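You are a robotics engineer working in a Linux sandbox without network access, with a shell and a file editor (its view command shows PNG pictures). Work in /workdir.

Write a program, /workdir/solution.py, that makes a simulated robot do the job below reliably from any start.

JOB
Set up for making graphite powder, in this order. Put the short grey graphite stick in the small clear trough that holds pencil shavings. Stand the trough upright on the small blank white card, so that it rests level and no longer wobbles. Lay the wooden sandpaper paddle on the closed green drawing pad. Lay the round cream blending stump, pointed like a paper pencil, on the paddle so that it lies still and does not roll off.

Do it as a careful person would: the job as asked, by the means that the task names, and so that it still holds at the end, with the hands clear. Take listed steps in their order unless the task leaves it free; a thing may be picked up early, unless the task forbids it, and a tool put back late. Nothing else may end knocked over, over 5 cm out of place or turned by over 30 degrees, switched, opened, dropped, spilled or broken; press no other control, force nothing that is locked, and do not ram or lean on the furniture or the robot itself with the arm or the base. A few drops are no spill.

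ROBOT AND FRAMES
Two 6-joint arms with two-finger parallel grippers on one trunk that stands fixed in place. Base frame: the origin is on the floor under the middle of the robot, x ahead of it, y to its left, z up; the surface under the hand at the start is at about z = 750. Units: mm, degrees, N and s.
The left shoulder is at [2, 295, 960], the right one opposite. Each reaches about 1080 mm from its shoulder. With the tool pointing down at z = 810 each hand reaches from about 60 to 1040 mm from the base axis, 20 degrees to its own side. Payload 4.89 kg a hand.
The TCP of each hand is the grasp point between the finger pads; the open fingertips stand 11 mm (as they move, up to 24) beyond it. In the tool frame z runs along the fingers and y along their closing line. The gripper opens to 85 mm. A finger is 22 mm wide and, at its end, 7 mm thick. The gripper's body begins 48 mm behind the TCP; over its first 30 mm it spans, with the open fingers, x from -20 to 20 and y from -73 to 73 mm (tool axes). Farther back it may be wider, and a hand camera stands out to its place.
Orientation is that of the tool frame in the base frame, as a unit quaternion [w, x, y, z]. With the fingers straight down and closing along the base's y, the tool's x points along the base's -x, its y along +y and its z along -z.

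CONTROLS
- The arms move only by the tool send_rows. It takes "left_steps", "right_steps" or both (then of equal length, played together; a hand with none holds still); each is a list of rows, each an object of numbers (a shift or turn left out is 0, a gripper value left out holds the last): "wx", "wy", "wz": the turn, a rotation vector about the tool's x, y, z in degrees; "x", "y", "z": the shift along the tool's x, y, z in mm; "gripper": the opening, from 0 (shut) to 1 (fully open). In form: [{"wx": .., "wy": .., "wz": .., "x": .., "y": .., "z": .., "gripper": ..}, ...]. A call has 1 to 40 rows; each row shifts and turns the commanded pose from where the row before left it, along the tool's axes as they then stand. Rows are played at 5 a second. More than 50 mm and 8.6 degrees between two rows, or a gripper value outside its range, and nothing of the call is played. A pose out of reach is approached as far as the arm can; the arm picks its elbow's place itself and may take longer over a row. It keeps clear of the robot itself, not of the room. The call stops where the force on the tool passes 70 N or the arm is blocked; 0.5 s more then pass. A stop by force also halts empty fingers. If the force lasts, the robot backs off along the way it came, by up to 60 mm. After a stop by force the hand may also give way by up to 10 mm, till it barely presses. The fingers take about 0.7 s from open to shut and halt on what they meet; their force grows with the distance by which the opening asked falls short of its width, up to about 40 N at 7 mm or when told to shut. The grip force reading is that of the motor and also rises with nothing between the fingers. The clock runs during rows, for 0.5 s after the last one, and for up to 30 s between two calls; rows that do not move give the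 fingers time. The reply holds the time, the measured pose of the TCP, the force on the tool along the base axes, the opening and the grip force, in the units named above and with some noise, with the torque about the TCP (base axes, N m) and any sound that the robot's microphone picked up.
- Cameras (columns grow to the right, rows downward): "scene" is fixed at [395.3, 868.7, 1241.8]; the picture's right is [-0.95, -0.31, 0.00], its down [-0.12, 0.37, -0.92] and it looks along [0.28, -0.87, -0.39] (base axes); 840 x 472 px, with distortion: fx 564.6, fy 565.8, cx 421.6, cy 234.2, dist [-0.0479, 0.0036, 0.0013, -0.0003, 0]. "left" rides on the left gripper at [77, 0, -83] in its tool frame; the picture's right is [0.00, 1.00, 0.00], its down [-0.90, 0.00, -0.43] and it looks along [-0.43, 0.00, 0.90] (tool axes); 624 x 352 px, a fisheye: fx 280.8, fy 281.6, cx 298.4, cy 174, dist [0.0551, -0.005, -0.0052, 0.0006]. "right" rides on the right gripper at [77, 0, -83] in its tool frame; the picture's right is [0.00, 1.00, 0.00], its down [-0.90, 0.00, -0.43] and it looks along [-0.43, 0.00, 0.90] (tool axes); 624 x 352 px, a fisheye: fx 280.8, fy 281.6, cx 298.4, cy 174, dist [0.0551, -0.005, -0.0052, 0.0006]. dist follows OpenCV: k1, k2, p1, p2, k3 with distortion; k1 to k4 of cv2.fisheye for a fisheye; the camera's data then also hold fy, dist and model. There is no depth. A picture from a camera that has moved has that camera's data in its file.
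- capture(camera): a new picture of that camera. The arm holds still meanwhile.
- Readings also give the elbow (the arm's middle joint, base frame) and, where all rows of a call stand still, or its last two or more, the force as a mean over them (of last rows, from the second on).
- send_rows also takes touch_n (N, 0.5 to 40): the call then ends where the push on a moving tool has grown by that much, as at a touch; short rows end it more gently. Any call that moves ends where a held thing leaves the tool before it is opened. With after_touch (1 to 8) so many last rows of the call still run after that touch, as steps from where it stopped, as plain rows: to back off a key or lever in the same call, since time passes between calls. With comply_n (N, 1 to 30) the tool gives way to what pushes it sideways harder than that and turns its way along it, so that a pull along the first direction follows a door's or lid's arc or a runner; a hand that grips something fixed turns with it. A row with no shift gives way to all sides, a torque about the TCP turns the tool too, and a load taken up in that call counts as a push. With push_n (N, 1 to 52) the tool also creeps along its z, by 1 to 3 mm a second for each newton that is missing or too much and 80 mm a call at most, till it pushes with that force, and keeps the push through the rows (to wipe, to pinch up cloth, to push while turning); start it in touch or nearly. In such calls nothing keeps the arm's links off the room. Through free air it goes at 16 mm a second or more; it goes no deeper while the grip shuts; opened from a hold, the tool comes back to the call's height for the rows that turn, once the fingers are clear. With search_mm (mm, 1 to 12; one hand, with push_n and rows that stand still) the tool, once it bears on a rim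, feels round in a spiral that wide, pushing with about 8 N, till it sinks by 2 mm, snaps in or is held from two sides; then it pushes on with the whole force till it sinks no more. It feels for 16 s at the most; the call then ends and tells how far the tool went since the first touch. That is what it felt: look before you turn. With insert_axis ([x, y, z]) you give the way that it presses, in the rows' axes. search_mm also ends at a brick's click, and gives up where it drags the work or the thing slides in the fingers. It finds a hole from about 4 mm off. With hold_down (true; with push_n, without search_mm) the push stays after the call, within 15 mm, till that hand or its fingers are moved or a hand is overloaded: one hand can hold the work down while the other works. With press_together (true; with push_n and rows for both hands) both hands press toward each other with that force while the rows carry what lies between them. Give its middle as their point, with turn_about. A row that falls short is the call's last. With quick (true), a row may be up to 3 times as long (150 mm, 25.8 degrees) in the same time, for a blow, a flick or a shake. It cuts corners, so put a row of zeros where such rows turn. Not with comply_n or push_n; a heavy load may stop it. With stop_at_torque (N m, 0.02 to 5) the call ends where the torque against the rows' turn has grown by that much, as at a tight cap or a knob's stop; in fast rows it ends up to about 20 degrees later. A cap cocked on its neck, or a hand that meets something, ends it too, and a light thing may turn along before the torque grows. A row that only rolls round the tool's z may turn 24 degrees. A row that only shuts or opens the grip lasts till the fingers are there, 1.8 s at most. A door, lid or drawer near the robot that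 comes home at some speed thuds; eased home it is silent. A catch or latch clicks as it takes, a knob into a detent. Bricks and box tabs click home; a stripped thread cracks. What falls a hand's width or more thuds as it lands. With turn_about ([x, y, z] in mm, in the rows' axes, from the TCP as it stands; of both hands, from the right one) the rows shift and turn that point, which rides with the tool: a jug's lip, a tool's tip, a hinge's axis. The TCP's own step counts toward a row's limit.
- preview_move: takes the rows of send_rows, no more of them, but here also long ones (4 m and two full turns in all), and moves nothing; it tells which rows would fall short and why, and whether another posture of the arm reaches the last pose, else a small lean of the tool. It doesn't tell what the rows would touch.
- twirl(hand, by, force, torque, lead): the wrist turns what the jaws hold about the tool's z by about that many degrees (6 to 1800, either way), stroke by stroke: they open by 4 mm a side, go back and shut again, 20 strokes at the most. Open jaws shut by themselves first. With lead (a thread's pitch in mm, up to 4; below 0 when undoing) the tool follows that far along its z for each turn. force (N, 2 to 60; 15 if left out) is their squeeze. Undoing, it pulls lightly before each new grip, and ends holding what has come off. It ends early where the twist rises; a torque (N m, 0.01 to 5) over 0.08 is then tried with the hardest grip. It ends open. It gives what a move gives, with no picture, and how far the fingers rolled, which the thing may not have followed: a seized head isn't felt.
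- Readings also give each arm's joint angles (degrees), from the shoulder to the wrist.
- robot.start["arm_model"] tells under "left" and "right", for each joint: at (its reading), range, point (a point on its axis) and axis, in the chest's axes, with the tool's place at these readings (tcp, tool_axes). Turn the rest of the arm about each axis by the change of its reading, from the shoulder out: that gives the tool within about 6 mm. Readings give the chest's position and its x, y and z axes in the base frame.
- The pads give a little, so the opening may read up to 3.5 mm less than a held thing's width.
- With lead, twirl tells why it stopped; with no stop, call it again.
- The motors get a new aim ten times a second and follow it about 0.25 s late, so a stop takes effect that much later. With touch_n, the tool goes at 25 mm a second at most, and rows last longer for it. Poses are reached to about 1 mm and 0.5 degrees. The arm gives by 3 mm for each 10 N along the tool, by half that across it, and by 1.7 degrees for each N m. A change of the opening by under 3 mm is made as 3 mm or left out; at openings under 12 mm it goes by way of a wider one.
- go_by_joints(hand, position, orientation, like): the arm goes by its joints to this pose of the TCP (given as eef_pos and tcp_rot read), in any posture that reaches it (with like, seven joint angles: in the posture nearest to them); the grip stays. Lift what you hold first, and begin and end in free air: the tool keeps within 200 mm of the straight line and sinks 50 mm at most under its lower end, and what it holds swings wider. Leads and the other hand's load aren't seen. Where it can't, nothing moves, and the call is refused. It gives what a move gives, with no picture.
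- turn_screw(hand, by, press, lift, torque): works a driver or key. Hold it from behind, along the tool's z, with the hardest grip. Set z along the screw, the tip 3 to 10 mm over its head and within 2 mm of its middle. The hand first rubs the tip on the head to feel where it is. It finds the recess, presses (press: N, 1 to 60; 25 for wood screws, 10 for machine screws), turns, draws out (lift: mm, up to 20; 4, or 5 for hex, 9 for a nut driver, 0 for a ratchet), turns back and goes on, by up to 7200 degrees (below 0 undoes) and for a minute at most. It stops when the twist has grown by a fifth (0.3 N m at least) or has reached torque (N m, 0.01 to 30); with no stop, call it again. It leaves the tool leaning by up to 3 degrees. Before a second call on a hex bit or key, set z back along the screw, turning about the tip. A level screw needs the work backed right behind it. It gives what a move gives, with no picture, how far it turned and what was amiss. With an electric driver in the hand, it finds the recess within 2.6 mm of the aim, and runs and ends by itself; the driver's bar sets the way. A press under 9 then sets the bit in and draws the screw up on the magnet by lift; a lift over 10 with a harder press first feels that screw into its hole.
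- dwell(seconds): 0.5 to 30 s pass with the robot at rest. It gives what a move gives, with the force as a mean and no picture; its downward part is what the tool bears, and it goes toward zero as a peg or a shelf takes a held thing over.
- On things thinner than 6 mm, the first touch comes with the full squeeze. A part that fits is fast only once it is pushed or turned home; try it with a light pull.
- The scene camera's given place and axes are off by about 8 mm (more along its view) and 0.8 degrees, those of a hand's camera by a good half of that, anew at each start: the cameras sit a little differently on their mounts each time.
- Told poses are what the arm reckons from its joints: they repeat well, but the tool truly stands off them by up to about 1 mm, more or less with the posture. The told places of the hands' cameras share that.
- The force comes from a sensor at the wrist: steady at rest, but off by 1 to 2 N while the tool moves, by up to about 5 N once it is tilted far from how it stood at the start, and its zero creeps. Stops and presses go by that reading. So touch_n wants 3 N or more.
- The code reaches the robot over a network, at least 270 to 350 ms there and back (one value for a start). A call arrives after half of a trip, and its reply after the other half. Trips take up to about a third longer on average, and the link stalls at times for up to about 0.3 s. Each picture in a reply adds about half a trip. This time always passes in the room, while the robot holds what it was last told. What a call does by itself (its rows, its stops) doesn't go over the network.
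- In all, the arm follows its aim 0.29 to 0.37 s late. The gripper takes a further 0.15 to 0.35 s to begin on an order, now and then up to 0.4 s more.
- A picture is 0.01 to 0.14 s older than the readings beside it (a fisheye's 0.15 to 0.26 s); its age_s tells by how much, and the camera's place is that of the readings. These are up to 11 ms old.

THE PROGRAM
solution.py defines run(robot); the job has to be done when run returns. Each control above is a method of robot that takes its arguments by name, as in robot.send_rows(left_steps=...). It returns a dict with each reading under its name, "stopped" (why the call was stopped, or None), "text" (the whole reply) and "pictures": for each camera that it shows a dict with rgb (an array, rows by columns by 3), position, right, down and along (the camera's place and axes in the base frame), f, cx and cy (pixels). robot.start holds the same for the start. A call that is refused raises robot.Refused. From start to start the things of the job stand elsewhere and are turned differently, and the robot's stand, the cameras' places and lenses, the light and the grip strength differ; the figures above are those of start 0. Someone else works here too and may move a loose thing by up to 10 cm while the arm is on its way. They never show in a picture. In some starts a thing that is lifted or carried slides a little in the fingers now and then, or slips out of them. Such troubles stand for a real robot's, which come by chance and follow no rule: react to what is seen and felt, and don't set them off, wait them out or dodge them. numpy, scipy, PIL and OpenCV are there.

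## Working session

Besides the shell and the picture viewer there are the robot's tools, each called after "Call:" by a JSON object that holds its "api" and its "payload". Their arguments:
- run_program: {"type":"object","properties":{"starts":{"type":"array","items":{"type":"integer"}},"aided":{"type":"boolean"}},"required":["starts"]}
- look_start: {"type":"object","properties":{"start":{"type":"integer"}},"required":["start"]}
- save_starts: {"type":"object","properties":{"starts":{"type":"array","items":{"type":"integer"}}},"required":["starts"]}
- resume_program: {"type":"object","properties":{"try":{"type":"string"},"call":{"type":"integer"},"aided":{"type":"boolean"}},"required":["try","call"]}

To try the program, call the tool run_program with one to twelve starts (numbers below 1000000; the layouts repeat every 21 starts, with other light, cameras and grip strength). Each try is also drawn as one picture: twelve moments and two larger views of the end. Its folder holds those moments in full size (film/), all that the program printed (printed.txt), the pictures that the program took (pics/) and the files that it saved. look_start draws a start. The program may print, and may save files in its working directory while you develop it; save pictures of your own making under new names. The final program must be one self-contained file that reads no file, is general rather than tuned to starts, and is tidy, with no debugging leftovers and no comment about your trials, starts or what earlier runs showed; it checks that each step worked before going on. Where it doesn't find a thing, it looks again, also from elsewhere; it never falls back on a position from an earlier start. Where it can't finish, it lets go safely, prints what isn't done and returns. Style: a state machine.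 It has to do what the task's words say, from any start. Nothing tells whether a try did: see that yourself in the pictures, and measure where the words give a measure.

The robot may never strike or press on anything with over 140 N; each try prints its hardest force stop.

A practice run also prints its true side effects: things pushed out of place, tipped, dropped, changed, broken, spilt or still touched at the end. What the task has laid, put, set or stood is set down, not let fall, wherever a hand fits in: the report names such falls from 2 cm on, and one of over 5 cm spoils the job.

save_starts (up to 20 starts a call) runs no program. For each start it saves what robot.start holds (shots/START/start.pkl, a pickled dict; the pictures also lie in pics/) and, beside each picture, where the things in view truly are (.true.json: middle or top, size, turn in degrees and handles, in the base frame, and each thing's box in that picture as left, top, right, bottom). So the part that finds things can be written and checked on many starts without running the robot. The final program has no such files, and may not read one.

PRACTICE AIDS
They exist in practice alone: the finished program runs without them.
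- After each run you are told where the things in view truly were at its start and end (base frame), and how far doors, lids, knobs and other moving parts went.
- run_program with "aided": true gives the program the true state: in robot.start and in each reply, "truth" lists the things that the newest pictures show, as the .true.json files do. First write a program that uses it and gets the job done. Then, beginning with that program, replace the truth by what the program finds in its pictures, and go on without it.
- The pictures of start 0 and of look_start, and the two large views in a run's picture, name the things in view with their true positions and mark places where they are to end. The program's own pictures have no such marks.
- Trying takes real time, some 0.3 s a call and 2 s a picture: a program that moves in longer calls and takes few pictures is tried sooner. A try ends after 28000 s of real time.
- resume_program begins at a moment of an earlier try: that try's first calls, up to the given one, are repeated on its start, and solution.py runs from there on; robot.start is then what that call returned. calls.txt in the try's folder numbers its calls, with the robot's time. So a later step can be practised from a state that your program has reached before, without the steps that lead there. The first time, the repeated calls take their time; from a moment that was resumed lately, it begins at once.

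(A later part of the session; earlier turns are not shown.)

```bash
cd /workdir && sed -n 1,520p solution.py
```

```text
"""Sets up the desk for making graphite powder.

Stick into the trough, trough onto the card, paddle onto the pad, stump onto the paddle.
Everything is found in the pictures of the hand cameras. Units: mm, degrees, N.
"""
import copy
import itertools
from collections import Counter
from contextlib import suppress
from dataclasses import dataclass, replace
from functools import cached_property

import cv2
import numpy as np
from scipy import ndimage
from scipy.optimize import least_squares
from scipy.spatial import cKDTree
from scipy.spatial.transform import Rotation

DESK = 750.0
FULL_OPENING = 85.0
HANDS = ("left", "right")


class Stuck(Exception):
    """The job can't be taken further."""


# ---------------------------------------------------------------- geometry
# A pose is (x, y, z, yaw, pitch, roll). With all angles 0 the fingers point down and close along
# the base's y; pitch swings them forward about their closing line, roll swings them sideways.

TOOL_DOWN = np.diag([-1.0, 1.0, -1.0])


def tool_axes(pose):
    """The tool's axes, as columns, for one pose or an array of poses."""
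    angles = np.asarray(pose, float)[..., 3:] * (1, -1, 1)
    return Rotation.from_euler("ZYX", angles, degrees=True).as_matrix() @ TOOL_DOWN


def heading(yaw):
    """The level unit vector at this yaw."""
    a = np.radians(yaw)
    return np.stack([np.cos(a), np.sin(a)], -1)


def wrap(angle, period=360.0):
    return (angle + period / 2) % period - period / 2


def at_height(xy, z):
    xy = np.asarray(xy, float)
    return np.concatenate([xy, np.broadcast_to(z, xy.shape[:-1])[..., None]], -1)


def raised(poses, by):
    return poses + np.array([0, 0, by, 0, 0, 0])


def fingertip_reach(opening):
    """How far the fingertips stand beyond the TCP; they swing forward as they close."""
    swing = 37.0 - (FULL_OPENING - opening) / 2
    return np.sqrt(57.5 ** 2 - swing ** 2) - 33.0


def gripper_boxes(opening):
    """The hand as boxes (x0, x1, y0, y1, z0, z1) in the tool frame, from the fingertips back."""
    y, tip = opening / 2, fingertip_reach(opening)
    knuckle = 64 + 0.14 * opening
    finger = [(-11, 11, y, y + 7.5, tip - 38, tip),
              (-9, 9, y, y + 14, tip - 42, tip - 6),
              (-14, 14, y, y + 32, tip - 58, tip - 42),
              (-20, 20, min(y, 7), y + 16, -85, tip - 58),
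              (-7, 7, y + 16, (y + 32 + knuckle) / 2, tip - 76, tip - 58),
              (-7, 7, y + 16, knuckle, -100, tip - 76)]
    mirrored = [(x0, x1, -y1, -y0, z0, z1) for x0, x1, y0, y1, z0, z1 in finger]
    body = [(-20, 20, -40, 40, -100, -48),
            (-56, 38, -38, 38, -200, -83),
            (38, 101, -16, 16, -128, -82)]
    return finger + mirrored + body


# ---------------------------------------------------------------- cameras

def ramp(values, zero, one):
    return np.clip((values - zero) / (one - zero), 0, 1)


def disc(radius):
    return cv2.getStructuringElement(cv2.MORPH_ELLIPSE, (2 * int(round(radius)) + 1,) * 2)


class View:
    """One picture of a hand camera. `mount` corrects that camera's place and is shared by its pictures."""

    def __init__(self, hand, picture, pose, opening, mount, tint=1.0):
        self.hand, self.mount = hand, mount
        rgb = np.asarray(picture["rgb"], np.float32)
        self.rgb = rgb / np.float32(1 + (tint - 1) * ramp(rgb.mean(-1, keepdims=True), 260, 140))
        self.told_place = np.asarray(picture["position"], float)
        self.told_axes = np.array([picture["right"], picture["down"], picture["along"]], float).T
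        self.focal = np.float32([picture["f"], picture["fy"]])
        self.centre = np.float32([picture["cx"], picture["cy"]])
        self.dist = np.asarray(picture["dist"], float)[:4]
        self.tcp, self.tool = np.asarray(pose[:3], float), tool_axes(pose)
        self.opening = opening
        self.usable = self.edges = None
        self.mask_hand(1.5 if mount.any() else 6.0)

    @cached_property
    def cues(self):
        return picture_cues(self.rgb)

    @cached_property
    def bare(self):
        return bare_desk(self)

    def frame(self, mount=None):
        """The camera's place and axes, corrected by a shift and a turn in its own frame."""
        mount = self.mount if mount is None else mount
        turn = Rotation.from_rotvec(mount[3:], degrees=True).as_matrix()
        return self.told_place + self.told_axes @ mount[:3], self.told_axes @ turn

    def project(self, points):
        place, axes = map(np.float32, self.frame())
        local = (np.asarray(points, np.float32) - place) @ axes
        radius = np.hypot(local[..., 0], local[..., 1]) + 1e-6
        theta = np.minimum(np.arctan2(radius, local[..., 2]), 1.6)
        scale = theta * np.polyval(np.float32([*self.dist[::-1], 1]), theta * theta) / radius
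        return local[..., :2] * scale[..., None] * self.focal + self.centre

    def mask_hand(self, margin):
        """Marks the pixels that show neither the hand itself nor the dark rim of the lens."""
        rows, cols = self.rgb.shape[:2]
        v, u = np.mgrid[:rows, :cols]
        inside = np.hypot(u - self.centre[0], v - self.centre[1]) < 1.12 * self.focal[0]
        usable = inside.astype(np.uint8)
        for x0, x1, y0, y1, z0, z1 in gripper_boxes(self.opening)[:-2]:
            spans = [np.linspace(a - margin, b + margin, 3) for a, b in ((x0, x1), (y0, y1), (z0, z1))]
            self.blank(usable, self.tcp + np.array(list(itertools.product(*spans))) @ self.tool.T)
        usable[[0, -1], :] = usable[:, [0, -1]] = 0
        self.usable = usable

    def hand_tint(self):
        """The colour that the camera gives to the hand's grey parts."""
        rgb = self.rgb[cv2.erode(1 - self.usable, disc(8)) > 0]
        level = rgb.mean(1, keepdims=True)
        grey = (level[:, 0] > 20) & (level[:, 0] < 120)
        return np.median(rgb[grey] / level[grey], 0).clip(0.8, 1.2) if grey.sum() > 500 else 1.0

    def blank(self, mask, corners):
        cv2.fillConvexPoly(mask, cv2.convexHull(np.round(self.project(corners)).astype(np.int32)), 0)

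    def without(self, solids):
        """The same picture, with what these convex solids hide marked as unusable."""
        other = copy.copy(self)
        other.usable = self.usable.copy()
        for corners in solids:
            self.blank(other.usable, corners)
        return other

    def sample(self, points, image=None):
        """The picture's values at a 2-D array of points, and where they can be trusted."""
        pixels = self.project(points)
        image = self.rgb if image is None else image
        return (cv2.remap(image, pixels, None, cv2.INTER_LINEAR),
                cv2.remap(self.usable, pixels, None, cv2.INTER_NEAREST) > 0)

    def pixel_size(self, points):
        """About how many mm of a level surface one pixel covers at these points."""
        offset = np.asarray(points, np.float32) - np.float32(self.frame()[0])
        distance = np.linalg.norm(offset, axis=-1)
        return distance / self.focal[0] * np.sqrt(distance / np.maximum(-offset[..., 2], 1.0))


class Grid:
    """A level raster over the desk: rows run along x, columns along y."""

    def __init__(self, x0, x1, y0, y1, step):
        self.origin, self.step = np.array([x0, y0], float), step
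        self.xy = np.stack(np.meshgrid(np.arange(x0, x1, step), np.arange(y0, y1, step), indexing="ij"), -1)
        self.shape = self.xy.shape[:2]

    def place(self, cell):
        return self.origin + np.asarray(cell) * self.step

    def cell(self, xy):
        return (np.asarray(xy) - self.origin) / self.step

    def index(self, xy):
        """The rows and columns of the cells nearest to these places."""
        cells = np.round(self.cell(xy)).astype(int).clip(0, np.array(self.shape) - 1)
        return cells[..., 0], cells[..., 1]

    def at(self, image, xy):
        return image[self.index(xy)]


WORK_AREA = (180, 1200, -780, 780)
PAPER_TOP = DESK + 1.0


def paper_edges(view):
    """Where white paper ends against the dark desk: rays in the camera's frame, normals, mm a pixel."""
    grid = Grid(*WORK_AREA, 2.0)
    grey = view.rgb.mean(-1)
    rgb, seen = view.sample(at_height(grid.xy, PAPER_TOP))
    white = seen & (rgb.min(-1) > 150) & (np.ptp(rgb, axis=-1) < 0.13 * rgb.max(-1))
    white = ndimage.binary_opening(ndimage.binary_closing(white, iterations=3), iterations=9)
    white = ndimage.binary_propagation(white, mask=seen & (rgb.min(-1) > 150))
    smooth = ndimage.gaussian_filter(rgb.mean(-1), 1.5)
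    rim = np.argwhere(white & ~ndimage.binary_erosion(white))[::2]
    if len(rim) == 0:
        return np.zeros((0, 3)), np.zeros((0, 2)), np.zeros(0)
    normal = -np.stack([g[tuple(rim.T)] for g in np.gradient(smooth)], -1)
    normal /= np.linalg.norm(normal, axis=1, keepdims=True) + 1e-9
    xy = grid.place(rim)
    steps = np.linspace(-10, 10, 41)
    profile, seen = view.sample(at_height(xy[:, None] + normal[:, None] * steps[:, None], PAPER_TOP), grey)
    paper, desk = profile[:, :8], profile[:, -8:]
    contrast = paper.mean(1) - desk.mean(1)
    share = (profile - desk.mean(1, keepdims=True)) / np.maximum(contrast, 1)[:, None]
    points = at_height(xy + normal * (steps[0] + 0.5 * (share.sum(1) - 0.5))[:, None], PAPER_TOP)
    size = 1 / np.linalg.norm(view.project(points + at_height(normal, 0)) - view.project(points), axis=1).clip(0.01)
    inner, _ = view.sample(at_height(xy[:, None] - normal[:, None] * np.arange(8, 40, 4)[:, None], PAPER_TOP), grey)
    good = (seen.all(1) & (contrast > 90) & (paper.std(1) < 5) & (desk.std(1) < 5) & (size < 2.5)
            & (inner.min(1) > 0.85 * paper.mean(1)))
    place, axes = view.frame()
    return ((points - place) @ axes)[good], normal[good], size[good]


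def calibrate(views, mounts, flat=None):
    """Corrects the cameras' mounts so that all pictures agree on where the papers' edges lie.

    `flat` tells the places where white things are known to be as flat as paper.
    """
    for view in views:
        view.edges = view.edges or paper_edges(view)
    owner = np.concatenate([np.full(len(view.edges[0]), i) for i, view in enumerate(views)])
    sight, normal, size = (np.concatenate(part) for part in zip(*(view.edges for view in views)))

    def on_desk(x):
        """The edge points for given mounts and for a given glow of white into dark in each picture."""
        trial = dict(zip(HANDS, x[:12].reshape(2, 6)))
        place, axes = map(np.array, zip(*(view.frame(trial[view.hand]) for view in views)))
        ray = np.einsum("nij,nj->ni", axes[owner], sight)
        hit = place[owner, :2] + ray[:, :2] / ray[:, 2:] * (PAPER_TOP - place[owner, 2:])
        return hit - normal * ((0.4 + x[12:][owner]) * size)[:, None]

    x = np.concatenate([mounts[hand] for hand in HANDS] + [np.zeros(len(views))])
    if flat is not None:
        keep = flat(on_desk(x))
        owner, sight, normal, size = owner[keep], sight[keep], normal[keep], size[keep]
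    spread = np.concatenate([np.tile([4, 4, 7, 0.4, 0.4, 0.4], 2), np.full(len(views), 0.15)])
    for gate in (25.0, 10.0, 4.0):
        keys = np.c_[on_desk(x), normal * gate * 4]
        first, second = [np.zeros(0, int)], [np.zeros(0, int)]
        for i in np.unique(owner):
            own, later = np.flatnonzero(owner == i), np.flatnonzero(owner > i)
            distance, nearest = cKDTree(keys[own]).query(keys[later])
            first.append(own[nearest[distance < gate]])
            second.append(later[distance < gate])
        first, second = np.concatenate(first), np.concatenate(second)
        if len(first) < 100:
            return False
        weight = 1 / (0.1 * gate * np.hypot(size[first], size[second]))

        def misfit(x):
            hit = on_desk(x)
            error = ((hit[first] - hit[second]) * normal[first]).sum(1) * weight
            return np.concatenate([np.sign(error) * np.sqrt(np.log1p(error ** 2)) * 0.25, x / spread])

        fit = least_squares(misfit, x, x_scale=spread, max_nfev=20)
        x = fit.x
    for hand, mount in zip(HANDS, x[:12].reshape(2, 6)):
        mounts[hand][:] = mount
    for view in views:
        view.mask_hand(2.0)
    return True


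# ---------------------------------------------------------------- the things of the job
# Each thing has its own frame: u along its long axis, v across it, heights from its underside.
# A spot is (x, y, yaw) of that frame.

@dataclass(frozen=True)
class Mark:
    """One trait of a thing's looks: a cue that is expected (or, with `absent`, not) at some points."""
    cue: str
    points: np.ndarray
    height: float
    weight: float
    normal: float = 0.0
    absent: bool = False


def lattice(u0, u1, v0, v1, spacing):
    """Points that cover a rectangle, its rim included."""
    us, vs = (np.linspace(a, b, int(np.ceil((b - a) / spacing)) + 1) for a, b in ((u0, u1), (v0, v1)))
    return np.stack(np.meshgrid(us, vs, indexing="ij"), -1).reshape(-1, 2)


def area(cue, u0, u1, v0, v1, height, weight, absent=False):
    spacing = max(np.sqrt((u1 - u0) * (v1 - v0) / 24), (u1 - u0) / 12, (v1 - v0) / 12)
    return [Mark(cue, lattice(u0, u1, v0, v1, spacing), height, weight, absent=absent)]


def sides(u0, u1, half_width, height, weight, absent=False):
    """Two edges along u."""
    return [Mark("edge", lattice(u0, u1, v, v, (u1 - u0) / 14), height, weight, 90.0, absent)
            for v in (-half_width, half_width)]


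def flanks(cue, u0, u1, v, height, weight):
    """Two strips beside the thing that don't show its own cue."""
    return [mark for side in (-v, v) for mark in area(cue, u0, u1, side - 2, side + 2, height, weight, True)]


def end(u, half_width, height, weight):
    """An edge across u."""
    return [Mark("edge", lattice(u, u, -half_width, half_width, max(half_width / 6, 1.5)), height, weight)]


def turned(places, turns):
    return np.array([(u, v, turn) for u, v in places for turn in turns], float)


def inside(box, points):
    """How far points of a thing's frame lie inside a box (u0, u1, half width, ...)."""
    u, v = points[..., 0], points[..., 1]
    return np.minimum(np.minimum(u - box[0], box[1] - u), box[2] - np.abs(v))


@dataclass(frozen=True, eq=False)
class Thing:
    name: str
    solids: tuple               # boxes (u0, u1, half width, height)
    period: float               # the turn after which it looks the same
    key_cue: str                # the cue that its middle shows
    marks: list
    least_quality: float        # how well the marks have to be met
    bed: tuple = ()             # the box on whose top other things can lie
    grips: tuple = ()           # ways to take it: (u, turn of the hand, width, height of the fingertips, cost)
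    max_pitch: float = 0.0
    max_roll: float = 0.0
    flat_top: bool = False
    rests: np.ndarray = None    # spots for it in its target's frame, the best first
    bearing: np.ndarray = None  # its points that have to lie over the target's bed

    @property
    def length(self):
        return max(box[1] for box in self.solids) - min(box[0] for box in self.solids)

    @property
    def height(self):
        return max(box[3] for box in self.solids)

    def footprint(self, spacing, inset=0.0):
        """Points that cover its underside, keeping this far from its long sides."""
        return np.concatenate([lattice(u0, u1, min(inset - v, 0), max(v - inset, 0), spacing)
                               for u0, u1, v, _ in self.solids])

    def corners(self, spot, floor):
        """For each of its boxes, slightly enlarged, the corners in the base frame."""
        return [np.concatenate([at_height(to_desk(spot, lattice(u0 - 2, u1 + 2, -v - 2, v + 2, 30)), floor + z)
                                for z in (0, height)]) for u0, u1, v, height in self.solids]


STICK = Thing(
    "graphite stick", ((-23.5, 23.5, 3.5, 7.0),), 180.0, "grey",
    area("grey", -20, 20, -1, 1, 7, 1.5) + sides(-20, 20, 3.6, 6.5, 1.0)
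    + end(-23.5, 1.5, 7, 0.5) + end(23.5, 1.5, 7, 0.5) + flanks("grey", -20, 20, 11, 3, 0.3)
    + sides(-38, -29, 3.6, 6.5, 0.25, True) + sides(29, 38, 3.6, 6.5, 0.25, True), 0.7,
    grips=((0, 0, 7, 1.3, 0), (-8, 0, 7, 1.3, 4), (8, 0, 7, 1.3, 4), (0, 90, 47, 1.3, 8)),
    max_pitch=24, max_roll=8, flat_top=True,
    rests=turned([(0, 0)], range(0, 360, 15)), bearing=lattice(-18, 18, 0, 0, 36))
TROUGH = Thing(
    "shavings trough", ((-34.0, 34.0, 29.0, 38.0), (-54.0, -34.0, 11.0, 19.0)), 360.0, "speckle",
    area("speckle", -25, 0, -22, 22, 4, 1.0) + area("speckle", 0, 26, -22, 22, 4, 1.0)
    + area("tan", -25, 26, -22, 22, 4, 1.0) + flanks("speckle", -20, 20, 41, 4, 0.4)
    + area("speckle", 42, 48, -20, 20, 4, 0.4, True)
    + sides(-28, 28, 28.3, 38, 0.5) + end(33.3, 24, 38, 0.2) + end(-33.3, 24, 38, 0.2)
    + sides(-26, 28, 27, 4, 0.3) + end(32, 22, 4, 0.4) + end(-30.5, 22, 4, 0.3)
    + area("grey", -50, -37, -7, 7, 19, 0.8) + sides(-51, -37, 11, 19, 0.4) + end(-54, 8, 19, 0.4), 0.53,
    bed=(-32.0, 32.0, 27.0, 4.0), max_pitch=16,
    grips=((0, 0, 58, 15, 0), (-10, 0, 58, 15, 3), (10, 0, 58, 15, 4), (0, 0, 58, 22, 4), (0, 90, 68, 22, 20)),
    rests=np.array([(*5 * heading(turn), turn) for turn in range(0, 360, 15)]),
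    bearing=lattice(-34, 34, -29, 29, 70))
CARD = Thing(
    "white card", ((-74.0, 74.0, 52.5, 2.0),), 180.0, "pale",
    area("pale", -66, 66, -45, 45, 2, 2.0) + area("speckle", -60, 60, -40, 40, 2, 1.0, True)
    + sides(-68, 68, 52.7, 2, 1.0) + end(-74.2, 47, 2, 1.0) + end(74.2, 47, 2, 1.0)
    + flanks("pale", -68, 68, 60, 2, 0.4)
    + area("pale", -84, -80, -47, 47, 2, 0.4, True) + area("pale", 80, 84, -47, 47, 2, 0.4, True), 0.75,
    bed=(-74.0, 74.0, 52.5, 2.0))
PAD = Thing(
    "drawing pad", ((-105.0, 105.0, 74.0, 10.0),), 360.0, "pale",
    area("pale", -95, 35, -65, 65, 10, 2.0) + area("speckle", 49, 58, -48, 48, 10, 1.5)
    + area("pale", 96, 100, -60, 60, 10, 0.5, True) + flanks("pale", -98, 85, 84, 10, 0.4)
    + sides(-98, 85, 74.2, 10, 1.0) + end(-105.2, 68, 10, 1.0) + end(91, 68, 10, 1.0), 0.64,
    bed=(-105.0, 105.0, 74.0, 10.0))
PADDLE = Thing(
    "sandpaper paddle", ((-6.0, 90.0, 16.0, 9.0), (-20.0, -6.0, 15.0, 5.0), (-90.0, -20.0, 11.0, 5.0)),
    360.0, "bright",
    area("sand", 0, 84, -11, 11, 9, 2.0) + area("bright", -84, -12, -7, 7, 5, 1.0)
    + sides(-2, 86, 16.1, 8, 1.0) + sides(-84, -24, 11.1, 5, 0.7) + end(90, 12, 8, 0.5) + end(-90, 6, 5, 0.5)
    + area("sand", 97, 107, -10, 10, 8, 0.5, True) + flanks("sand", -84, -26, 17, 5, 0.4), 0.7,
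    bed=(-5.0, 90.0, 14.0, 9.0), max_pitch=32, max_roll=6, flat_top=True,
    grips=((15, 0, 32, 1.3, 0), (32, 0, 32, 1.3, 3), (50, 0, 32, 1.3, 8), (-36, 0, 29, 1.3, 14)),
    rests=turned(itertools.product((-6, -21, 9, -36, 24), (0, -15, 15, -30, 30)), range(0, 360, 10)),
    bearing=lattice(-70, 70, -10, 10, 140))
STUMP = Thing(
    "blending stump", ((-67.5, 67.5, 5.5, 11.0),), 180.0, "cream",
    area("cream", -52, 52, -2, 2, 9, 2.0) + sides(-54, 0, 5.8, 5.5, 0.5) + sides(0, 54, 5.8, 5.5, 0.5)
    + flanks("cream", -50, 50, 11, 4, 0.55) + end(-67, 1.5, 5.5, 0.1) + end(67, 1.5, 5.5, 0.1)
    + sides(-80, -62, 5.8, 5.5, 0.25, True) + sides(62, 80, 5.8, 5.5, 0.25, True)
    + area("cream", -78, -66, -1, 1, 5.5, 0.3, True) + area("cream", 66, 78, -1, 1, 5.5, 0.3, True), 0.72,
    grips=tuple((u, 0, 11, 1.3, cost) for u, cost in ((0, 0), (-20, 3), (20, 3), (-38, 9), (38, 9))),
    max_pitch=32, max_roll=8, rests=turned([(32, 0)], (0, 180)), bearing=lattice(-6, 6, 0, 0, 12))
STICK_IN_SHAVINGS = replace(STICK, least_quality=0.77, marks=(
    area("grey", -20, 20, -1, 1, 7, 2.0) + area("tan", -20, 20, -1, 1, 7, 2.0, True)
    + [mark for v in (-8, 8) for cue in ("tan", "speckle") for mark in area(cue, -20, 20, v - 1, v + 1, 2, 0.4)]
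    + area("tan", -28, -26, -2, 2, 4, 0.1) + area("tan", 26, 28, -2, 2, 4, 0.1)))

STACKING = THINGS = (CARD, PAD, TROUGH, PADDLE, STUMP, STICK)   # a thing can lie on those before it
STEPS = ((STICK, TROUGH), (TROUGH, CARD), (PADDLE, PAD), (STUMP, PADDLE))


def to_desk(spots, points):
    """Points of a thing's frame in the base frame, for one spot or an array of spots."""
    spots = np.asarray(spots)[..., None, :]
    u, v = np.asarray(points, spots.dtype).T
    cos, sin = np.cos(np.radians(spots[..., 2])), np.sin(np.radians(spots[..., 2]))
    return np.stack([spots[..., 0] + cos * u - sin * v, spots[..., 1] + sin * u + cos * v], -1)


def to_thing(spot, xy):
    """Points of the base frame in the frame of a thing at this spot."""
    return (np.asarray(xy) - spot[:2]) @ np.stack([heading(spot[2]), heading(spot[2] + 90)], -1)


# ---------------------------------------------------------------- finding things in pictures

UNSEEN = 0.5    # what a hidden part of a mark counts for


def picture_cues(rgb):
    """How well each pixel fits each kind of surface, from 0 to 255."""
    r, g, b = cv2.split(cv2.GaussianBlur(rgb, (0, 0), 0.7))
    most, least = np.maximum(np.maximum(r, g), b) + 4, np.minimum(np.minimum(r, g), b)
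    warmth, yellow = (r - b) / most, (g - b) / most
    shade = np.log(rgb.mean(-1) + 20)
    dx, dy = (cv2.Sobel(shade, cv2.CV_32F, *order, scale=1 / 8) for order in ((1, 0), (0, 1)))
    xx, xy, yy = (cv2.GaussianBlur(product, (0, 0), 2) for product in (dx * dx, dx * dy, dy * dy))
    grain = np.sqrt(np.maximum((xx + yy) / 2 - np.hypot((xx - yy) / 2, xy), 0))
    pale = ramp(least, 115, 155) * ramp(warmth, 0.28, 0.2) * ramp(yellow, 0.145, 0.085)
    ridge = cv2.morphologyEx(cv2.GaussianBlur(pale * (2 * r - b), (0, 0), 1.5), cv2.MORPH_TOPHAT, disc(14))
    cues = {"pale": pale,
            "cream": pale * ramp(ridge, 4, 10),
            "bright": ramp(r, 120, 165) * ramp(warmth, -0.12, -0.04),
            "sand": ramp(r, 115, 160) * ramp(yellow, 0.08, 0.18),
            "grey": ramp(warmth, 0.17, 0.06) * ramp(warmth, -0.42, -0.28) * ramp(most, 35, 58)
            * ramp(least, 190, 150) * ramp((r - g) / most, 0.24, 0.12),
            "tan": ramp(cv2.GaussianBlur(warmth, (0, 0), 2), 0.03, 0.14) * ramp(most, 30, 55),
            "speckle": ramp(grain, 0.022, 0.042)}
    return {name: np.round(255 * cue).astype(np.uint8) for name, cue in cues.items()}


def shares(marks):
    weights = np.array([mark.weight for mark in marks])
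    return weights / weights.sum()


def log_score(value, seen):
    return np.log(0.1 + 0.9 * (value + UNSEEN * (1 - seen)))


class Evidence:
    """What some views show of level planes over a patch of the desk, fused by their sharpness."""

    def __init__(self, views, grid):
        self.views, self.grid = views, grid
        self.planes, self.layers, self.blur = {}, {}, None

    def plane(self, z):
        """Each cue on the plane at a height, and where that plane is seen."""
        if z not in self.planes:
            points = at_height(self.grid.xy, z).astype(np.float32)
            totals, weights = Counter(), np.float32(1e-9)
            for view in self.views:
                pixels, size = view.project(points), view.pixel_size(points)
                seen = cv2.remap(view.usable, pixels, None, cv2.INTER_NEAREST) * (size < 3.5)
                weight = (cv2.erode(seen, None, iterations=2) / size ** 4)[..., None]
                totals["edge"] += self.edges(cv2.remap(view.rgb, pixels, None, cv2.INTER_LINEAR)) * weight
                for name, cue in view.cues.items():
                    totals[name] += cv2.remap(cue, pixels, None, cv2.INTER_LINEAR)[..., None] * (weight / 255)
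                weights = weights + weight
            for total in totals.values():
                total /= weights
            self.planes[z] = totals, weights > 1e-6
        return self.planes[z]

    def edges(self, rgb):
        """Edge strength, 1 on a crisp edge, times the cosine and sine of twice its normal's angle."""
        shade = cv2.GaussianBlur(np.sqrt(rgb + 10), (0, 0), 0.7)
        dx, dy = (cv2.Sobel(shade, cv2.CV_32F, *order, scale=1 / 8) for order in ((0, 1), (1, 0)))
        xx, xy, yy = ((a * b) @ np.ones(3, np.float32) for a, b in ((dx, dx), (dx, dy), (dy, dy)))
        strongest = cv2.dilate(xx + yy, np.ones((3, 3), np.uint8)) + (0.15 * self.grid.step) ** 2
        return np.dstack([xx - yy, 2 * xy]) / strongest[..., None]

    def layer(self, cue, z, blur):
        """The blurred cue where it is seen, with the share that is seen as the last channel."""
        if blur != self.blur:
            self.layers, self.blur = {}, blur
        if (cue, z) not in self.layers:
            cues, seen = self.plane(z)
            layer = cv2.GaussianBlur(np.dstack([cues[cue], seen]), (0, 0), blur / self.grid.step)
            if cue == "edge":
                layer[..., :2] *= np.hypot(1, 0.8 * blur / self.grid.step)
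```

Call:
{"api": "run_program", "payload": {"starts": [106,107,108,109,110,111,112], "aided": false}}

```text
start 106: the program ran to its end; ended at 365 s after 141 calls; force stops 0; side effects: none; picture: runs/042_start106/film.png
truly, at the start (base frame, mm): graphite stick middle [651.0, -456.0, 753.0], turned -109.0 degrees; shavings tray middle [531.0, -334.0, 769.0], turned 60.0 degrees; small mount board middle [592.0, -129.0, 751.0], turned 28.0 degrees; sandpaper lead pointer middle [970.0, -260.0, 754.0], turned -85.0 degrees; drawing pad middle [530.0, 376.0, 755.0], turned 148.0 degrees; blending stump middle [866.0, 532.0, 755.0], turned -161.0 degrees; shading study middle [830.0, -445.0, 751.0], turned -2.0 degrees; battery eraser middle [783.0, -194.0, 759.0], turned -6.0 degrees; eraser button middle [804.0, -197.0, 769.0], slid to -0.0 (shut 0.0, open 2.0); sharpener crank middle [625.0, -677.0, 830.0], turned to 90.0 degrees (shut 0.0, open 360.0); drawing pencil middle [807.0, 120.0, 754.0], turned 71.0 degrees; block eraser middle [750.0, -125.0, 756.0], turned 10.0 degrees; sketch sheet middle [825.0, 158.0, 750.0], its own corners [[676.0, 262.0, 750.0], [677.0, 52.0, 750.0], [974.0, 53.0, 750.0], [973.0, 263.0, 750.0]], 100% lying open; drawing pencil middle [798.0, 4.0, 753.0], turned -1.0 degrees; drawing pencil middle [803.0, -4.0, 753.0], turned -1.0 degrees; drawing pencil middle [805.0, -12.0, 753.0], turned -1.0 degrees
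truly, at the end (base frame, mm): graphite stick middle [589.0, -130.0, 760.0], turned -61.0 degrees; shavings tray middle [598.0, -128.0, 771.0], turned 103.0 degrees; small mount board middle [592.0, -129.0, 751.0], turned 28.0 degrees; sandpaper lead pointer middle [530.0, 382.0, 764.0], turned -93.0 degrees; drawing pad middle [530.0, 376.0, 755.0], turned 148.0 degrees; blending stump middle [527.0, 346.0, 774.0], turned -93.0 degrees; sharpener crank middle [625.0, -677.0, 830.0], turned to 90.0 degrees (shut 0.0, open 360.0); sponge middle [650.0, 850.0, 766.0]
truly, parts that move: eraser button slides from 0 (shut) to 2 (open) mm: -0 at the start, -0 to -0 on the way, -0 at the end; sharpener crank turns from 0 (shut) to 360 (open) degrees: 90 at the start, 90 to 90 on the way, 90 at the end; lamp switch turns from -9 (shut) to 9 (open) degrees: 9 at the start, 9 to 9 on the way, 9 at the end; lamp arm turns from 0 (shut) to -70 (open) degrees: -0 at the start, -0 to -0 on the way, -0 at the end; left desk drawer slides from 0 (shut) to 330 (open) mm: 0 at the start, 0 to 0 on the way, 0 at the end; right desk drawer slides from 0 (shut) to 330 (open) mm: 0 at the start, 0 to 0 on the way, 0 at the end; lamp head turns from 0 (shut) to 45 (open) degrees: -0 at the start, -0 to -0 on the way, -0 at the end; eraser nib turns from 0 (shut) to 360 (open) degrees: -0 at the start, -0 to -0 on the way, -0 at the end
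Done: stick in the trough, trough on the card, paddle on the pad, stump on the paddle.

start 107: the program ran to its end; ended at 342 s after 128 calls; force stops 0; side effects: none; picture: runs/042_start107/film.png
truly, at the start (base frame, mm): graphite stick middle [485.0, -297.0, 753.0], turned -159.0 degrees; shavings tray middle [485.0, -398.0, 769.0], turned -47.0 degrees; small mount board middle [583.0, 80.0, 751.0], turned -87.0 degrees; sandpaper lead pointer middle [720.0, -372.0, 754.0], turned 112.0 degrees; drawing pad middle [519.0, 313.0, 755.0], turned 158.0 degrees; blending stump middle [999.0, 329.0, 755.0], turned 44.0 degrees; sharpener crank middle [675.0, -677.0, 830.0], turned to 90.0 degrees (shut 0.0, open 360.0); drawing pencil middle [848.0, 4.0, 753.0], turned -1.0 degrees; drawing pencil middle [853.0, -4.0, 753.0], turned -1.0 degrees; drawing pencil middle [857.0, 120.0, 754.0], turned 71.0 degrees; drawing pencil middle [855.0, -12.0, 753.0], turned -1.0 degrees; block eraser middle [800.0, -125.0, 756.0], turned 10.0 degrees; sketch sheet middle [875.0, 158.0, 750.0], its own corners [[726.0, 262.0, 750.0], [727.0, 52.0, 750.0], [1024.0, 53.0, 750.0], [1023.0, 263.0, 750.0]], 100% lying open; yellow artificial flower bunch middle [944.0, 20.0, 782.0], turned -90.0 degrees; blue artificial flower bunch middle [947.0, 8.0, 784.0], turned -90.0 degrees; paper slip middle [922.0, 45.0, 750.0], its own corners [[950.0, 51.0, 750.0], [893.0, 50.0, 750.0], [893.0, 40.0, 750.0], [950.0, 40.0, 750.0]], 100% lying open
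truly, at the end (base frame, mm): graphite stick middle [585.0, 83.0, 760.0], turned -161.0 degrees; shavings tray middle [580.0, 73.0, 771.0], turned -12.0 degrees; small mount board middle [583.0, 80.0, 751.0], turned -87.0 degrees; sandpaper lead pointer middle [524.0, 320.0, 764.0], turned 98.0 degrees; drawing pad middle [519.0, 313.0, 755.0], turned 158.0 degrees; blending stump middle [520.0, 351.0, 774.0], turned 99.0 degrees; sharpener crank middle [675.0, -677.0, 830.0], turned to 90.0 degrees (shut 0.0, open 360.0)
truly, parts that move: sharpener crank turns from 0 (shut) to 360 (open) degrees: 90 at the start, 90 to 90 on the way, 90 at the end; lamp switch turns from -9 (shut) to 9 (open) degrees: 9 at the start, 9 to 9 on the way, 9 at the end; lamp arm turns from 0 (shut) to -70 (open) degrees: -0 at the start, -0 to -0 on the way, -0 at the end; left desk drawer slides from 0 (shut) to 330 (open) mm: 0 at the start, 0 to 0 on the way, 0 at the end; right desk drawer slides from 0 (shut) to 330 (open) mm: 0 at the start, 0 to 0 on the way, 0 at the end; lamp head turns from 0 (shut) to 45 (open) degrees: -0 at the start, -0 to -0 on the way, -0 at the end; eraser button slides from 0 (shut) to 2 (open) mm: -0 at the start, -0 to -0 on the way, -0 at the end; eraser nib turns from 0 (shut) to 360 (open) degrees: -0 at the start, -0 to -0 on the way, -0 at the end
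Done: stick in the trough, trough on the card, paddle on the pad, stump on the paddle.

start 108: the program ran to its end; ended at 385 s after 143 calls; force stops 0; side effects: none; picture: runs/042_start108/film.png
truly, at the start (base frame, mm): graphite stick middle [697.0, -519.0, 753.0], turned -74.0 degrees; shavings tray middle [520.0, -410.0, 769.0], turned -114.0 degrees; small mount board middle [545.0, -30.0, 751.0], turned -158.0 degrees; sandpaper lead pointer middle [788.0, -302.0, 754.0], turned 25.0 degrees; drawing pad middle [556.0, 185.0, 755.0], turned -17.0 degrees; blending stump middle [900.0, 365.0, 755.0], turned -86.0 degrees; sharpener crank middle [675.0, -677.0, 830.0], turned to 90.0 degrees (shut 0.0, open 360.0); drawing pencil middle [848.0, 4.0, 753.0], turned -1.0 degrees; drawing pencil middle [857.0, 120.0, 754.0], turned 71.0 degrees; drawing pencil middle [853.0, -4.0, 753.0], turned -1.0 degrees; drawing pencil middle [855.0, -12.0, 753.0], turned -1.0 degrees; block eraser middle [800.0, -125.0, 756.0], turned 10.0 degrees; sketch sheet middle [875.0, 158.0, 750.0], its own corners [[726.0, 262.0, 750.0], [727.0, 52.0, 750.0], [1024.0, 53.0, 750.0], [1023.0, 263.0, 750.0]], 100% lying open; shading study middle [880.0, -445.0, 751.0], turned -2.0 degrees
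truly, at the end (base frame, mm): graphite stick middle [549.0, -29.0, 760.0], turned -54.0 degrees; shavings tray middle [540.0, -30.0, 771.0], turned -83.0 degrees; small mount board middle [545.0, -30.0, 751.0], turned -158.0 degrees; sandpaper lead pointer middle [556.0, 180.0, 764.0], turned 43.0 degrees; drawing pad middle [556.0, 185.0, 755.0], turned -17.0 degrees; blending stump middle [574.0, 199.0, 774.0], turned -137.0 degrees; sharpener crank middle [675.0, -677.0, 830.0], turned to 90.0 degrees (shut 0.0, open 360.0)
truly, parts that move: sharpener crank turns from 0 (shut) to 360 (open) degrees: 90 at the start, 90 to 90 on the way, 90 at the end; lamp switch turns from -9 (shut) to 9 (open) degrees: 9 at the start, 9 to 9 on the way, 9 at the end; lamp arm turns from 0 (shut) to -70 (open) degrees: -0 at the start, -0 to -0 on the way, -0 at the end; left desk drawer slides from 0 (shut) to 330 (open) mm: 0 at the start, 0 to 0 on the way, 0 at the end; right desk drawer slides from 0 (shut) to 330 (open) mm: 0 at the start, 0 to 0 on the way, 0 at the end; lamp head turns from 0 (shut) to 45 (open) degrees: -0 at the start, -0 to -0 on the way, -0 at the end; eraser button slides from 0 (shut) to 2 (open) mm: -0 at the start, -0 to -0 on the way, -0 at the end; eraser nib turns from 0 (shut) to 360 (open) degrees: -0 at the start, -0 to -0 on the way, -0 at the end
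Done: stick in the trough, trough on the card, paddle on the pad, stump on the paddle.

start 109: the program ran to its end; ended at 326 s after 114 calls; force stops 0; side effects: none; picture: runs/042_start109/film.png
truly, at the start (base frame, mm): graphite stick middle [351.0, -207.0, 753.0], turned -111.0 degrees; shavings tray middle [276.0, -37.0, 769.0], turned 86.0 degrees; small mount board middle [440.0, -69.0, 751.0], turned 49.0 degrees; sandpaper lead pointer middle [800.0, -149.0, 754.0], turned 79.0 degrees; drawing pad middle [409.0, 136.0, 755.0], turned -80.0 degrees; blending stump middle [906.0, 256.0, 755.0], turned 97.0 degrees; eraser button middle [654.0, -147.0, 769.0], slid to -0.0 (shut 0.0, open 2.0); battery eraser middle [634.0, -144.0, 759.0], turned -6.0 degrees; eraser nib middle [695.0, -151.0, 759.0], turned to -0.0 degrees (shut 0.0, open 360.0); block eraser middle [600.0, -75.0, 756.0], turned 10.0 degrees; drawing pencil middle [657.0, 170.0, 754.0], turned 71.0 degrees; kneaded eraser middle [715.0, -70.0, 756.0]; drawing pencil middle [648.0, 54.0, 753.0], turned -1.0 degrees; shading study middle [680.0, -395.0, 751.0], turned -2.0 degrees; blue artificial flower bunch middle [747.0, 58.0, 784.0], turned -90.0 degrees; drawing pencil middle [653.0, 46.0, 753.0], turned -1.0 degrees
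truly, at the end (base frame, mm): graphite stick middle [437.0, -73.0, 760.0], turned -87.0 degrees; shavings tray middle [446.0, -66.0, 771.0], turned 124.0 degrees; small mount board middle [440.0, -69.0, 751.0], turned 49.0 degrees; sandpaper lead pointer middle [411.0, 115.0, 764.0], turned -19.0 degrees; drawing pad middle [409.0, 136.0, 755.0], turned -80.0 degrees; blending stump middle [439.0, 107.0, 774.0], turned 160.0 degrees; sharpener crank middle [475.0, -627.0, 830.0], turned to 90.0 degrees (shut 0.0, open 360.0); sponge middle [500.0, 900.0, 766.0]; blending brush middle [680.0, 500.0, 754.0], turned 0.0 degrees; ruler middle [670.0, 760.0, 751.0], turned -2.0 degrees
truly, parts that move: eraser button slides from 0 (shut) to 2 (open) mm: -0 at the start, -0 to -0 on the way, -0 at the end; eraser nib turns from 0 (shut) to 360 (open) degrees: -0 at the start, -0 to -0 on the way, -0 at the end; lamp arm turns from 0 (shut) to -70 (open) degrees: -0 at the start, -0 to -0 on the way, -0 at the end; lamp switch turns from -9 (shut) to 9 (open) degrees: 9 at the start, 9 to 9 on the way, 9 at the end; lamp head turns from 0 (shut) to 45 (open) degrees: -0 at the start, -0 to -0 on the way, -0 at the end; sharpener crank turns from 0 (shut) to 360 (open) degrees: 90 at the start, 90 to 90 on the way, 90 at the end; spray button slides from 0 (shut) to 6 (open) mm: -0 at the start, -0 to -0 on the way, -0 at the end; right desk drawer slides from 0 (shut) to 330 (open) mm: 0 at the start, 0 to 0 on the way, 0 at the end
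Done: stick in the trough, trough on the card, paddle on the pad, stump on the paddle.

start 110: the program ran to its end; ended at 304 s after 117 calls; force stops 0; side effects: none; picture: runs/042_start110/film.png
truly, at the start (base frame, mm): graphite stick middle [608.0, -322.0, 753.0], turned 136.0 degrees; shavings tray middle [419.0, -196.0, 769.0], turned -15.0 degrees; small mount board middle [490.0, -40.0, 751.0], turned 28.0 degrees; sandpaper lead pointer middle [679.0, -413.0, 754.0], turned -80.0 degrees; drawing pad middle [543.0, 235.0, 755.0], turned -66.0 degrees; blending stump middle [723.0, 508.0, 755.0], turned -19.0 degrees; shading study middle [830.0, -445.0, 751.0], turned -2.0 degrees; sharpener crank middle [625.0, -676.0, 830.0], turned to 90.0 degrees (shut 0.0, open 360.0); battery eraser middle [784.0, -194.0, 759.0], turned -6.0 degrees; eraser button middle [804.0, -196.0, 769.0], slid to -0.0 (shut 0.0, open 2.0); block eraser middle [750.0, -125.0, 756.0], turned 10.0 degrees; spray button middle [1050.0, -450.0, 887.0], slid to -0.0 (shut 0.0, open 6.0); right desk drawer middle [600.0, -220.0, 654.0], slid to 0.0 (shut 0.0, open 330.0); drawing pencil middle [807.0, 120.0, 754.0], turned 71.0 degrees; drawing pencil middle [1050.0, -320.0, 836.0], turned -90.0 degrees; fixative spray middle [1050.0, -450.0, 813.0], turned -90.0 degrees
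truly, at the end (base frame, mm): graphite stick middle [490.0, -33.0, 760.0], turned 105.0 degrees; shavings tray middle [486.0, -42.0, 771.0], turned -48.0 degrees; small mount board middle [490.0, -40.0, 751.0], turned 28.0 degrees; sandpaper lead pointer middle [535.0, 234.0, 764.0], turned -126.0 degrees; drawing pad middle [543.0, 235.0, 755.0], turned -66.0 degrees; blending stump middle [520.0, 209.0, 774.0], turned 55.0 degrees; sharpener crank middle [625.0, -676.0, 830.0], turned to 90.0 degrees (shut 0.0, open 360.0)
truly, parts that move: sharpener crank turns from 0 (shut) to 360 (open) degrees: 90 at the start, 90 to 90 on the way, 90 at the end; eraser button slides from 0 (shut) to 2 (open) mm: -0 at the start, -0 to -0 on the way, -0 at the end; spray button slides from 0 (shut) to 6 (open) mm: -0 at the start, -0 to -0 on the way, -0 at the end; right desk drawer slides from 0 (shut) to 330 (open) mm: 0 at the start, 0 to 0 on the way, 0 at the end; lamp arm turns from 0 (shut) to -70 (open) degrees: -0 at the start, -0 to -0 on the way, -0 at the end; lamp switch turns from -9 (shut) to 9 (open) degrees: 9 at the start, 9 to 9 on the way, 9 at the end; lamp head turns from 0 (shut) to 45 (open) degrees: -0 at the start, -0 to -0 on the way, -0 at the end; eraser nib turns from 0 (shut) to 360 (open) degrees: -0 at the start, -0 to -0 on the way, -0 at the end
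Done: stick in the trough, trough on the card, paddle on the pad, stump on the paddle.

start 111: the program ran to its end; ended at 356 s after 132 calls; force stops 0; side effects: none; picture: runs/042_start111/film.png
truly, at the start (base frame, mm): graphite stick middle [496.0, -302.0, 753.0], turned -90.0 degrees; shavings tray middle [427.0, -122.0, 769.0], turned 91.0 degrees; small mount board middle [592.0, 60.0, 751.0], turned -59.0 degrees; sandpaper lead pointer middle [685.0, -232.0, 754.0], turned 84.0 degrees; drawing pad middle [465.0, 317.0, 755.0], turned 161.0 degrees; blending stump middle [696.0, 378.0, 755.0], turned -15.0 degrees; drawing pencil middle [807.0, 170.0, 754.0], turned 71.0 degrees; shading study middle [830.0, -395.0, 751.0], turned -2.0 degrees; battery eraser middle [784.0, -144.0, 759.0], turned -6.0 degrees; eraser button middle [804.0, -147.0, 769.0], slid to -0.0 (shut 0.0, open 2.0); sketch sheet middle [825.0, 208.0, 750.0], its own corners [[676.0, 312.0, 750.0], [677.0, 102.0, 750.0], [974.0, 103.0, 750.0], [973.0, 313.0, 750.0]], 100% lying open; drawing pencil middle [798.0, 54.0, 753.0], turned -1.0 degrees; sharpener crank middle [625.0, -627.0, 830.0], turned to 90.0 degrees (shut 0.0, open 360.0); drawing pencil middle [803.0, 46.0, 753.0], turned -1.0 degrees; block eraser middle [750.0, -75.0, 756.0], turned 10.0 degrees; drawing pencil middle [805.0, 38.0, 753.0], turned -1.0 degrees
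truly, at the end (base frame, mm): graphite stick middle [585.0, 64.0, 760.0], turned -131.0 degrees; shavings tray middle [595.0, 57.0, 771.0], turned 46.0 degrees; small mount board middle [592.0, 60.0, 751.0], turned -59.0 degrees; sandpaper lead pointer middle [467.0, 325.0, 764.0], turned 42.0 degrees; drawing pad middle [465.0, 317.0, 755.0], turned 161.0 degrees; blending stump middle [491.0, 347.0, 774.0], turned 42.0 degrees; sharpener crank middle [625.0, -627.0, 830.0], turned to 90.0 degrees (shut 0.0, open 360.0); left desk drawer middle [600.0, 570.0, 654.0], slid to 0.0 (shut 0.0, open 330.0)
truly, parts that move: eraser button slides from 0 (shut) to 2 (open) mm: -0 at the start, -0 to -0 on the way, -0 at the end; sharpener crank turns from 0 (shut) to 360 (open) degrees: 90 at the start, 90 to 90 on the way, 90 at the end; lamp switch turns from -9 (shut) to 9 (open) degrees: 9 at the start, 9 to 9 on the way, 9 at the end; right desk drawer slides from 0 (shut) to 330 (open) mm: 0 at the start, 0 to 0 on the way, 0 at the end; left desk drawer slides from 0 (shut) to 330 (open) mm: 0 at the start, 0 to 0 on the way, 0 at the end; lamp head turns from 0 (shut) to 45 (open) degrees: -0 at the start, -0 to -0 on the way, -0 at the end; spray button slides from 0 (shut) to 6 (open) mm: -0 at the start, -0 to -0 on the way, -0 at the end; eraser nib turns from 0 (shut) to 360 (open) degrees: -0 at the start, -0 to -0 on the way, -0 at the end
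Done: stick in the trough, trough on the card, paddle on the pad, stump on the paddle.

start 112: the program ran to its end; ended at 297 s after 118 calls; force stops 0; side effects: none; picture: runs/042_start112/film.png
truly, at the start (base frame, mm): graphite stick middle [484.0, -456.0, 753.0], turned 25.0 degrees; shavings tray middle [588.0, -326.0, 769.0], turned -77.0 degrees; small mount board middle [522.0, -167.0, 751.0], turned 135.0 degrees; sandpaper lead pointer middle [747.0, -338.0, 754.0], turned -178.0 degrees; drawing pad middle [520.0, 297.0, 755.0], turned -177.0 degrees; blending stump middle [841.0, 339.0, 755.0], turned 176.0 degrees; drawing pencil middle [807.0, 120.0, 754.0], turned 71.0 degrees; drawing pencil middle [798.0, 4.0, 753.0], turned -1.0 degrees; drawing pencil middle [803.0, -4.0, 753.0], turned -1.0 degrees; drawing pencil middle [805.0, -11.0, 753.0], turned -1.0 degrees; sketch sheet middle [825.0, 158.0, 750.0], its own corners [[676.0, 263.0, 750.0], [677.0, 53.0, 750.0], [974.0, 53.0, 750.0], [973.0, 263.0, 750.0]], 100% lying open; yellow artificial flower bunch middle [894.0, 20.0, 782.0], turned -90.0 degrees; blue artificial flower bunch middle [897.0, 8.0, 784.0], turned -90.0 degrees; block eraser middle [750.0, -125.0, 756.0], turned 10.0 degrees; red artificial flower bunch middle [911.0, 26.0, 783.0], turned -90.0 degrees; paper slip middle [872.0, 45.0, 750.0], its own corners [[900.0, 51.0, 750.0], [843.0, 50.0, 750.0], [843.0, 40.0, 750.0], [900.0, 40.0, 750.0]], 100% lying open
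truly, at the end (base frame, mm): graphite stick middle [528.0, -170.0, 760.0], turned 30.0 degrees; shavings tray middle [519.0, -164.0, 771.0], turned -121.0 degrees; small mount board middle [522.0, -167.0, 751.0], turned 135.0 degrees; sandpaper lead pointer middle [517.0, 305.0, 764.0], turned -116.0 degrees; drawing pad middle [520.0, 297.0, 755.0], turned -177.0 degrees; blending stump middle [501.0, 274.0, 774.0], turned -117.0 degrees; sharpener crank middle [625.0, -676.0, 830.0], turned to 90.0 degrees (shut 0.0, open 360.0); sponge middle [650.0, 850.0, 766.0]
truly, parts that move: lamp switch turns from -9 (shut) to 9 (open) degrees: 9 at the start, 9 to 9 on the way, 9 at the end; sharpener crank turns from 0 (shut) to 360 (open) degrees: 90 at the start, 90 to 90 on the way, 90 at the end; eraser button slides from 0 (shut) to 2 (open) mm: -0 at the start, -0 to -0 on the way, -0 at the end; eraser nib turns from 0 (shut) to 360 (open) degrees: -0 at the start, -0 to -0 on the way, -0 at the end; spray button slides from 0 (shut) to 6 (open) mm: -0 at the start, -0 to -0 on the way, -0 at the end
Done: stick in the trough, trough on the card, paddle on the pad, stump on the paddle.
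```

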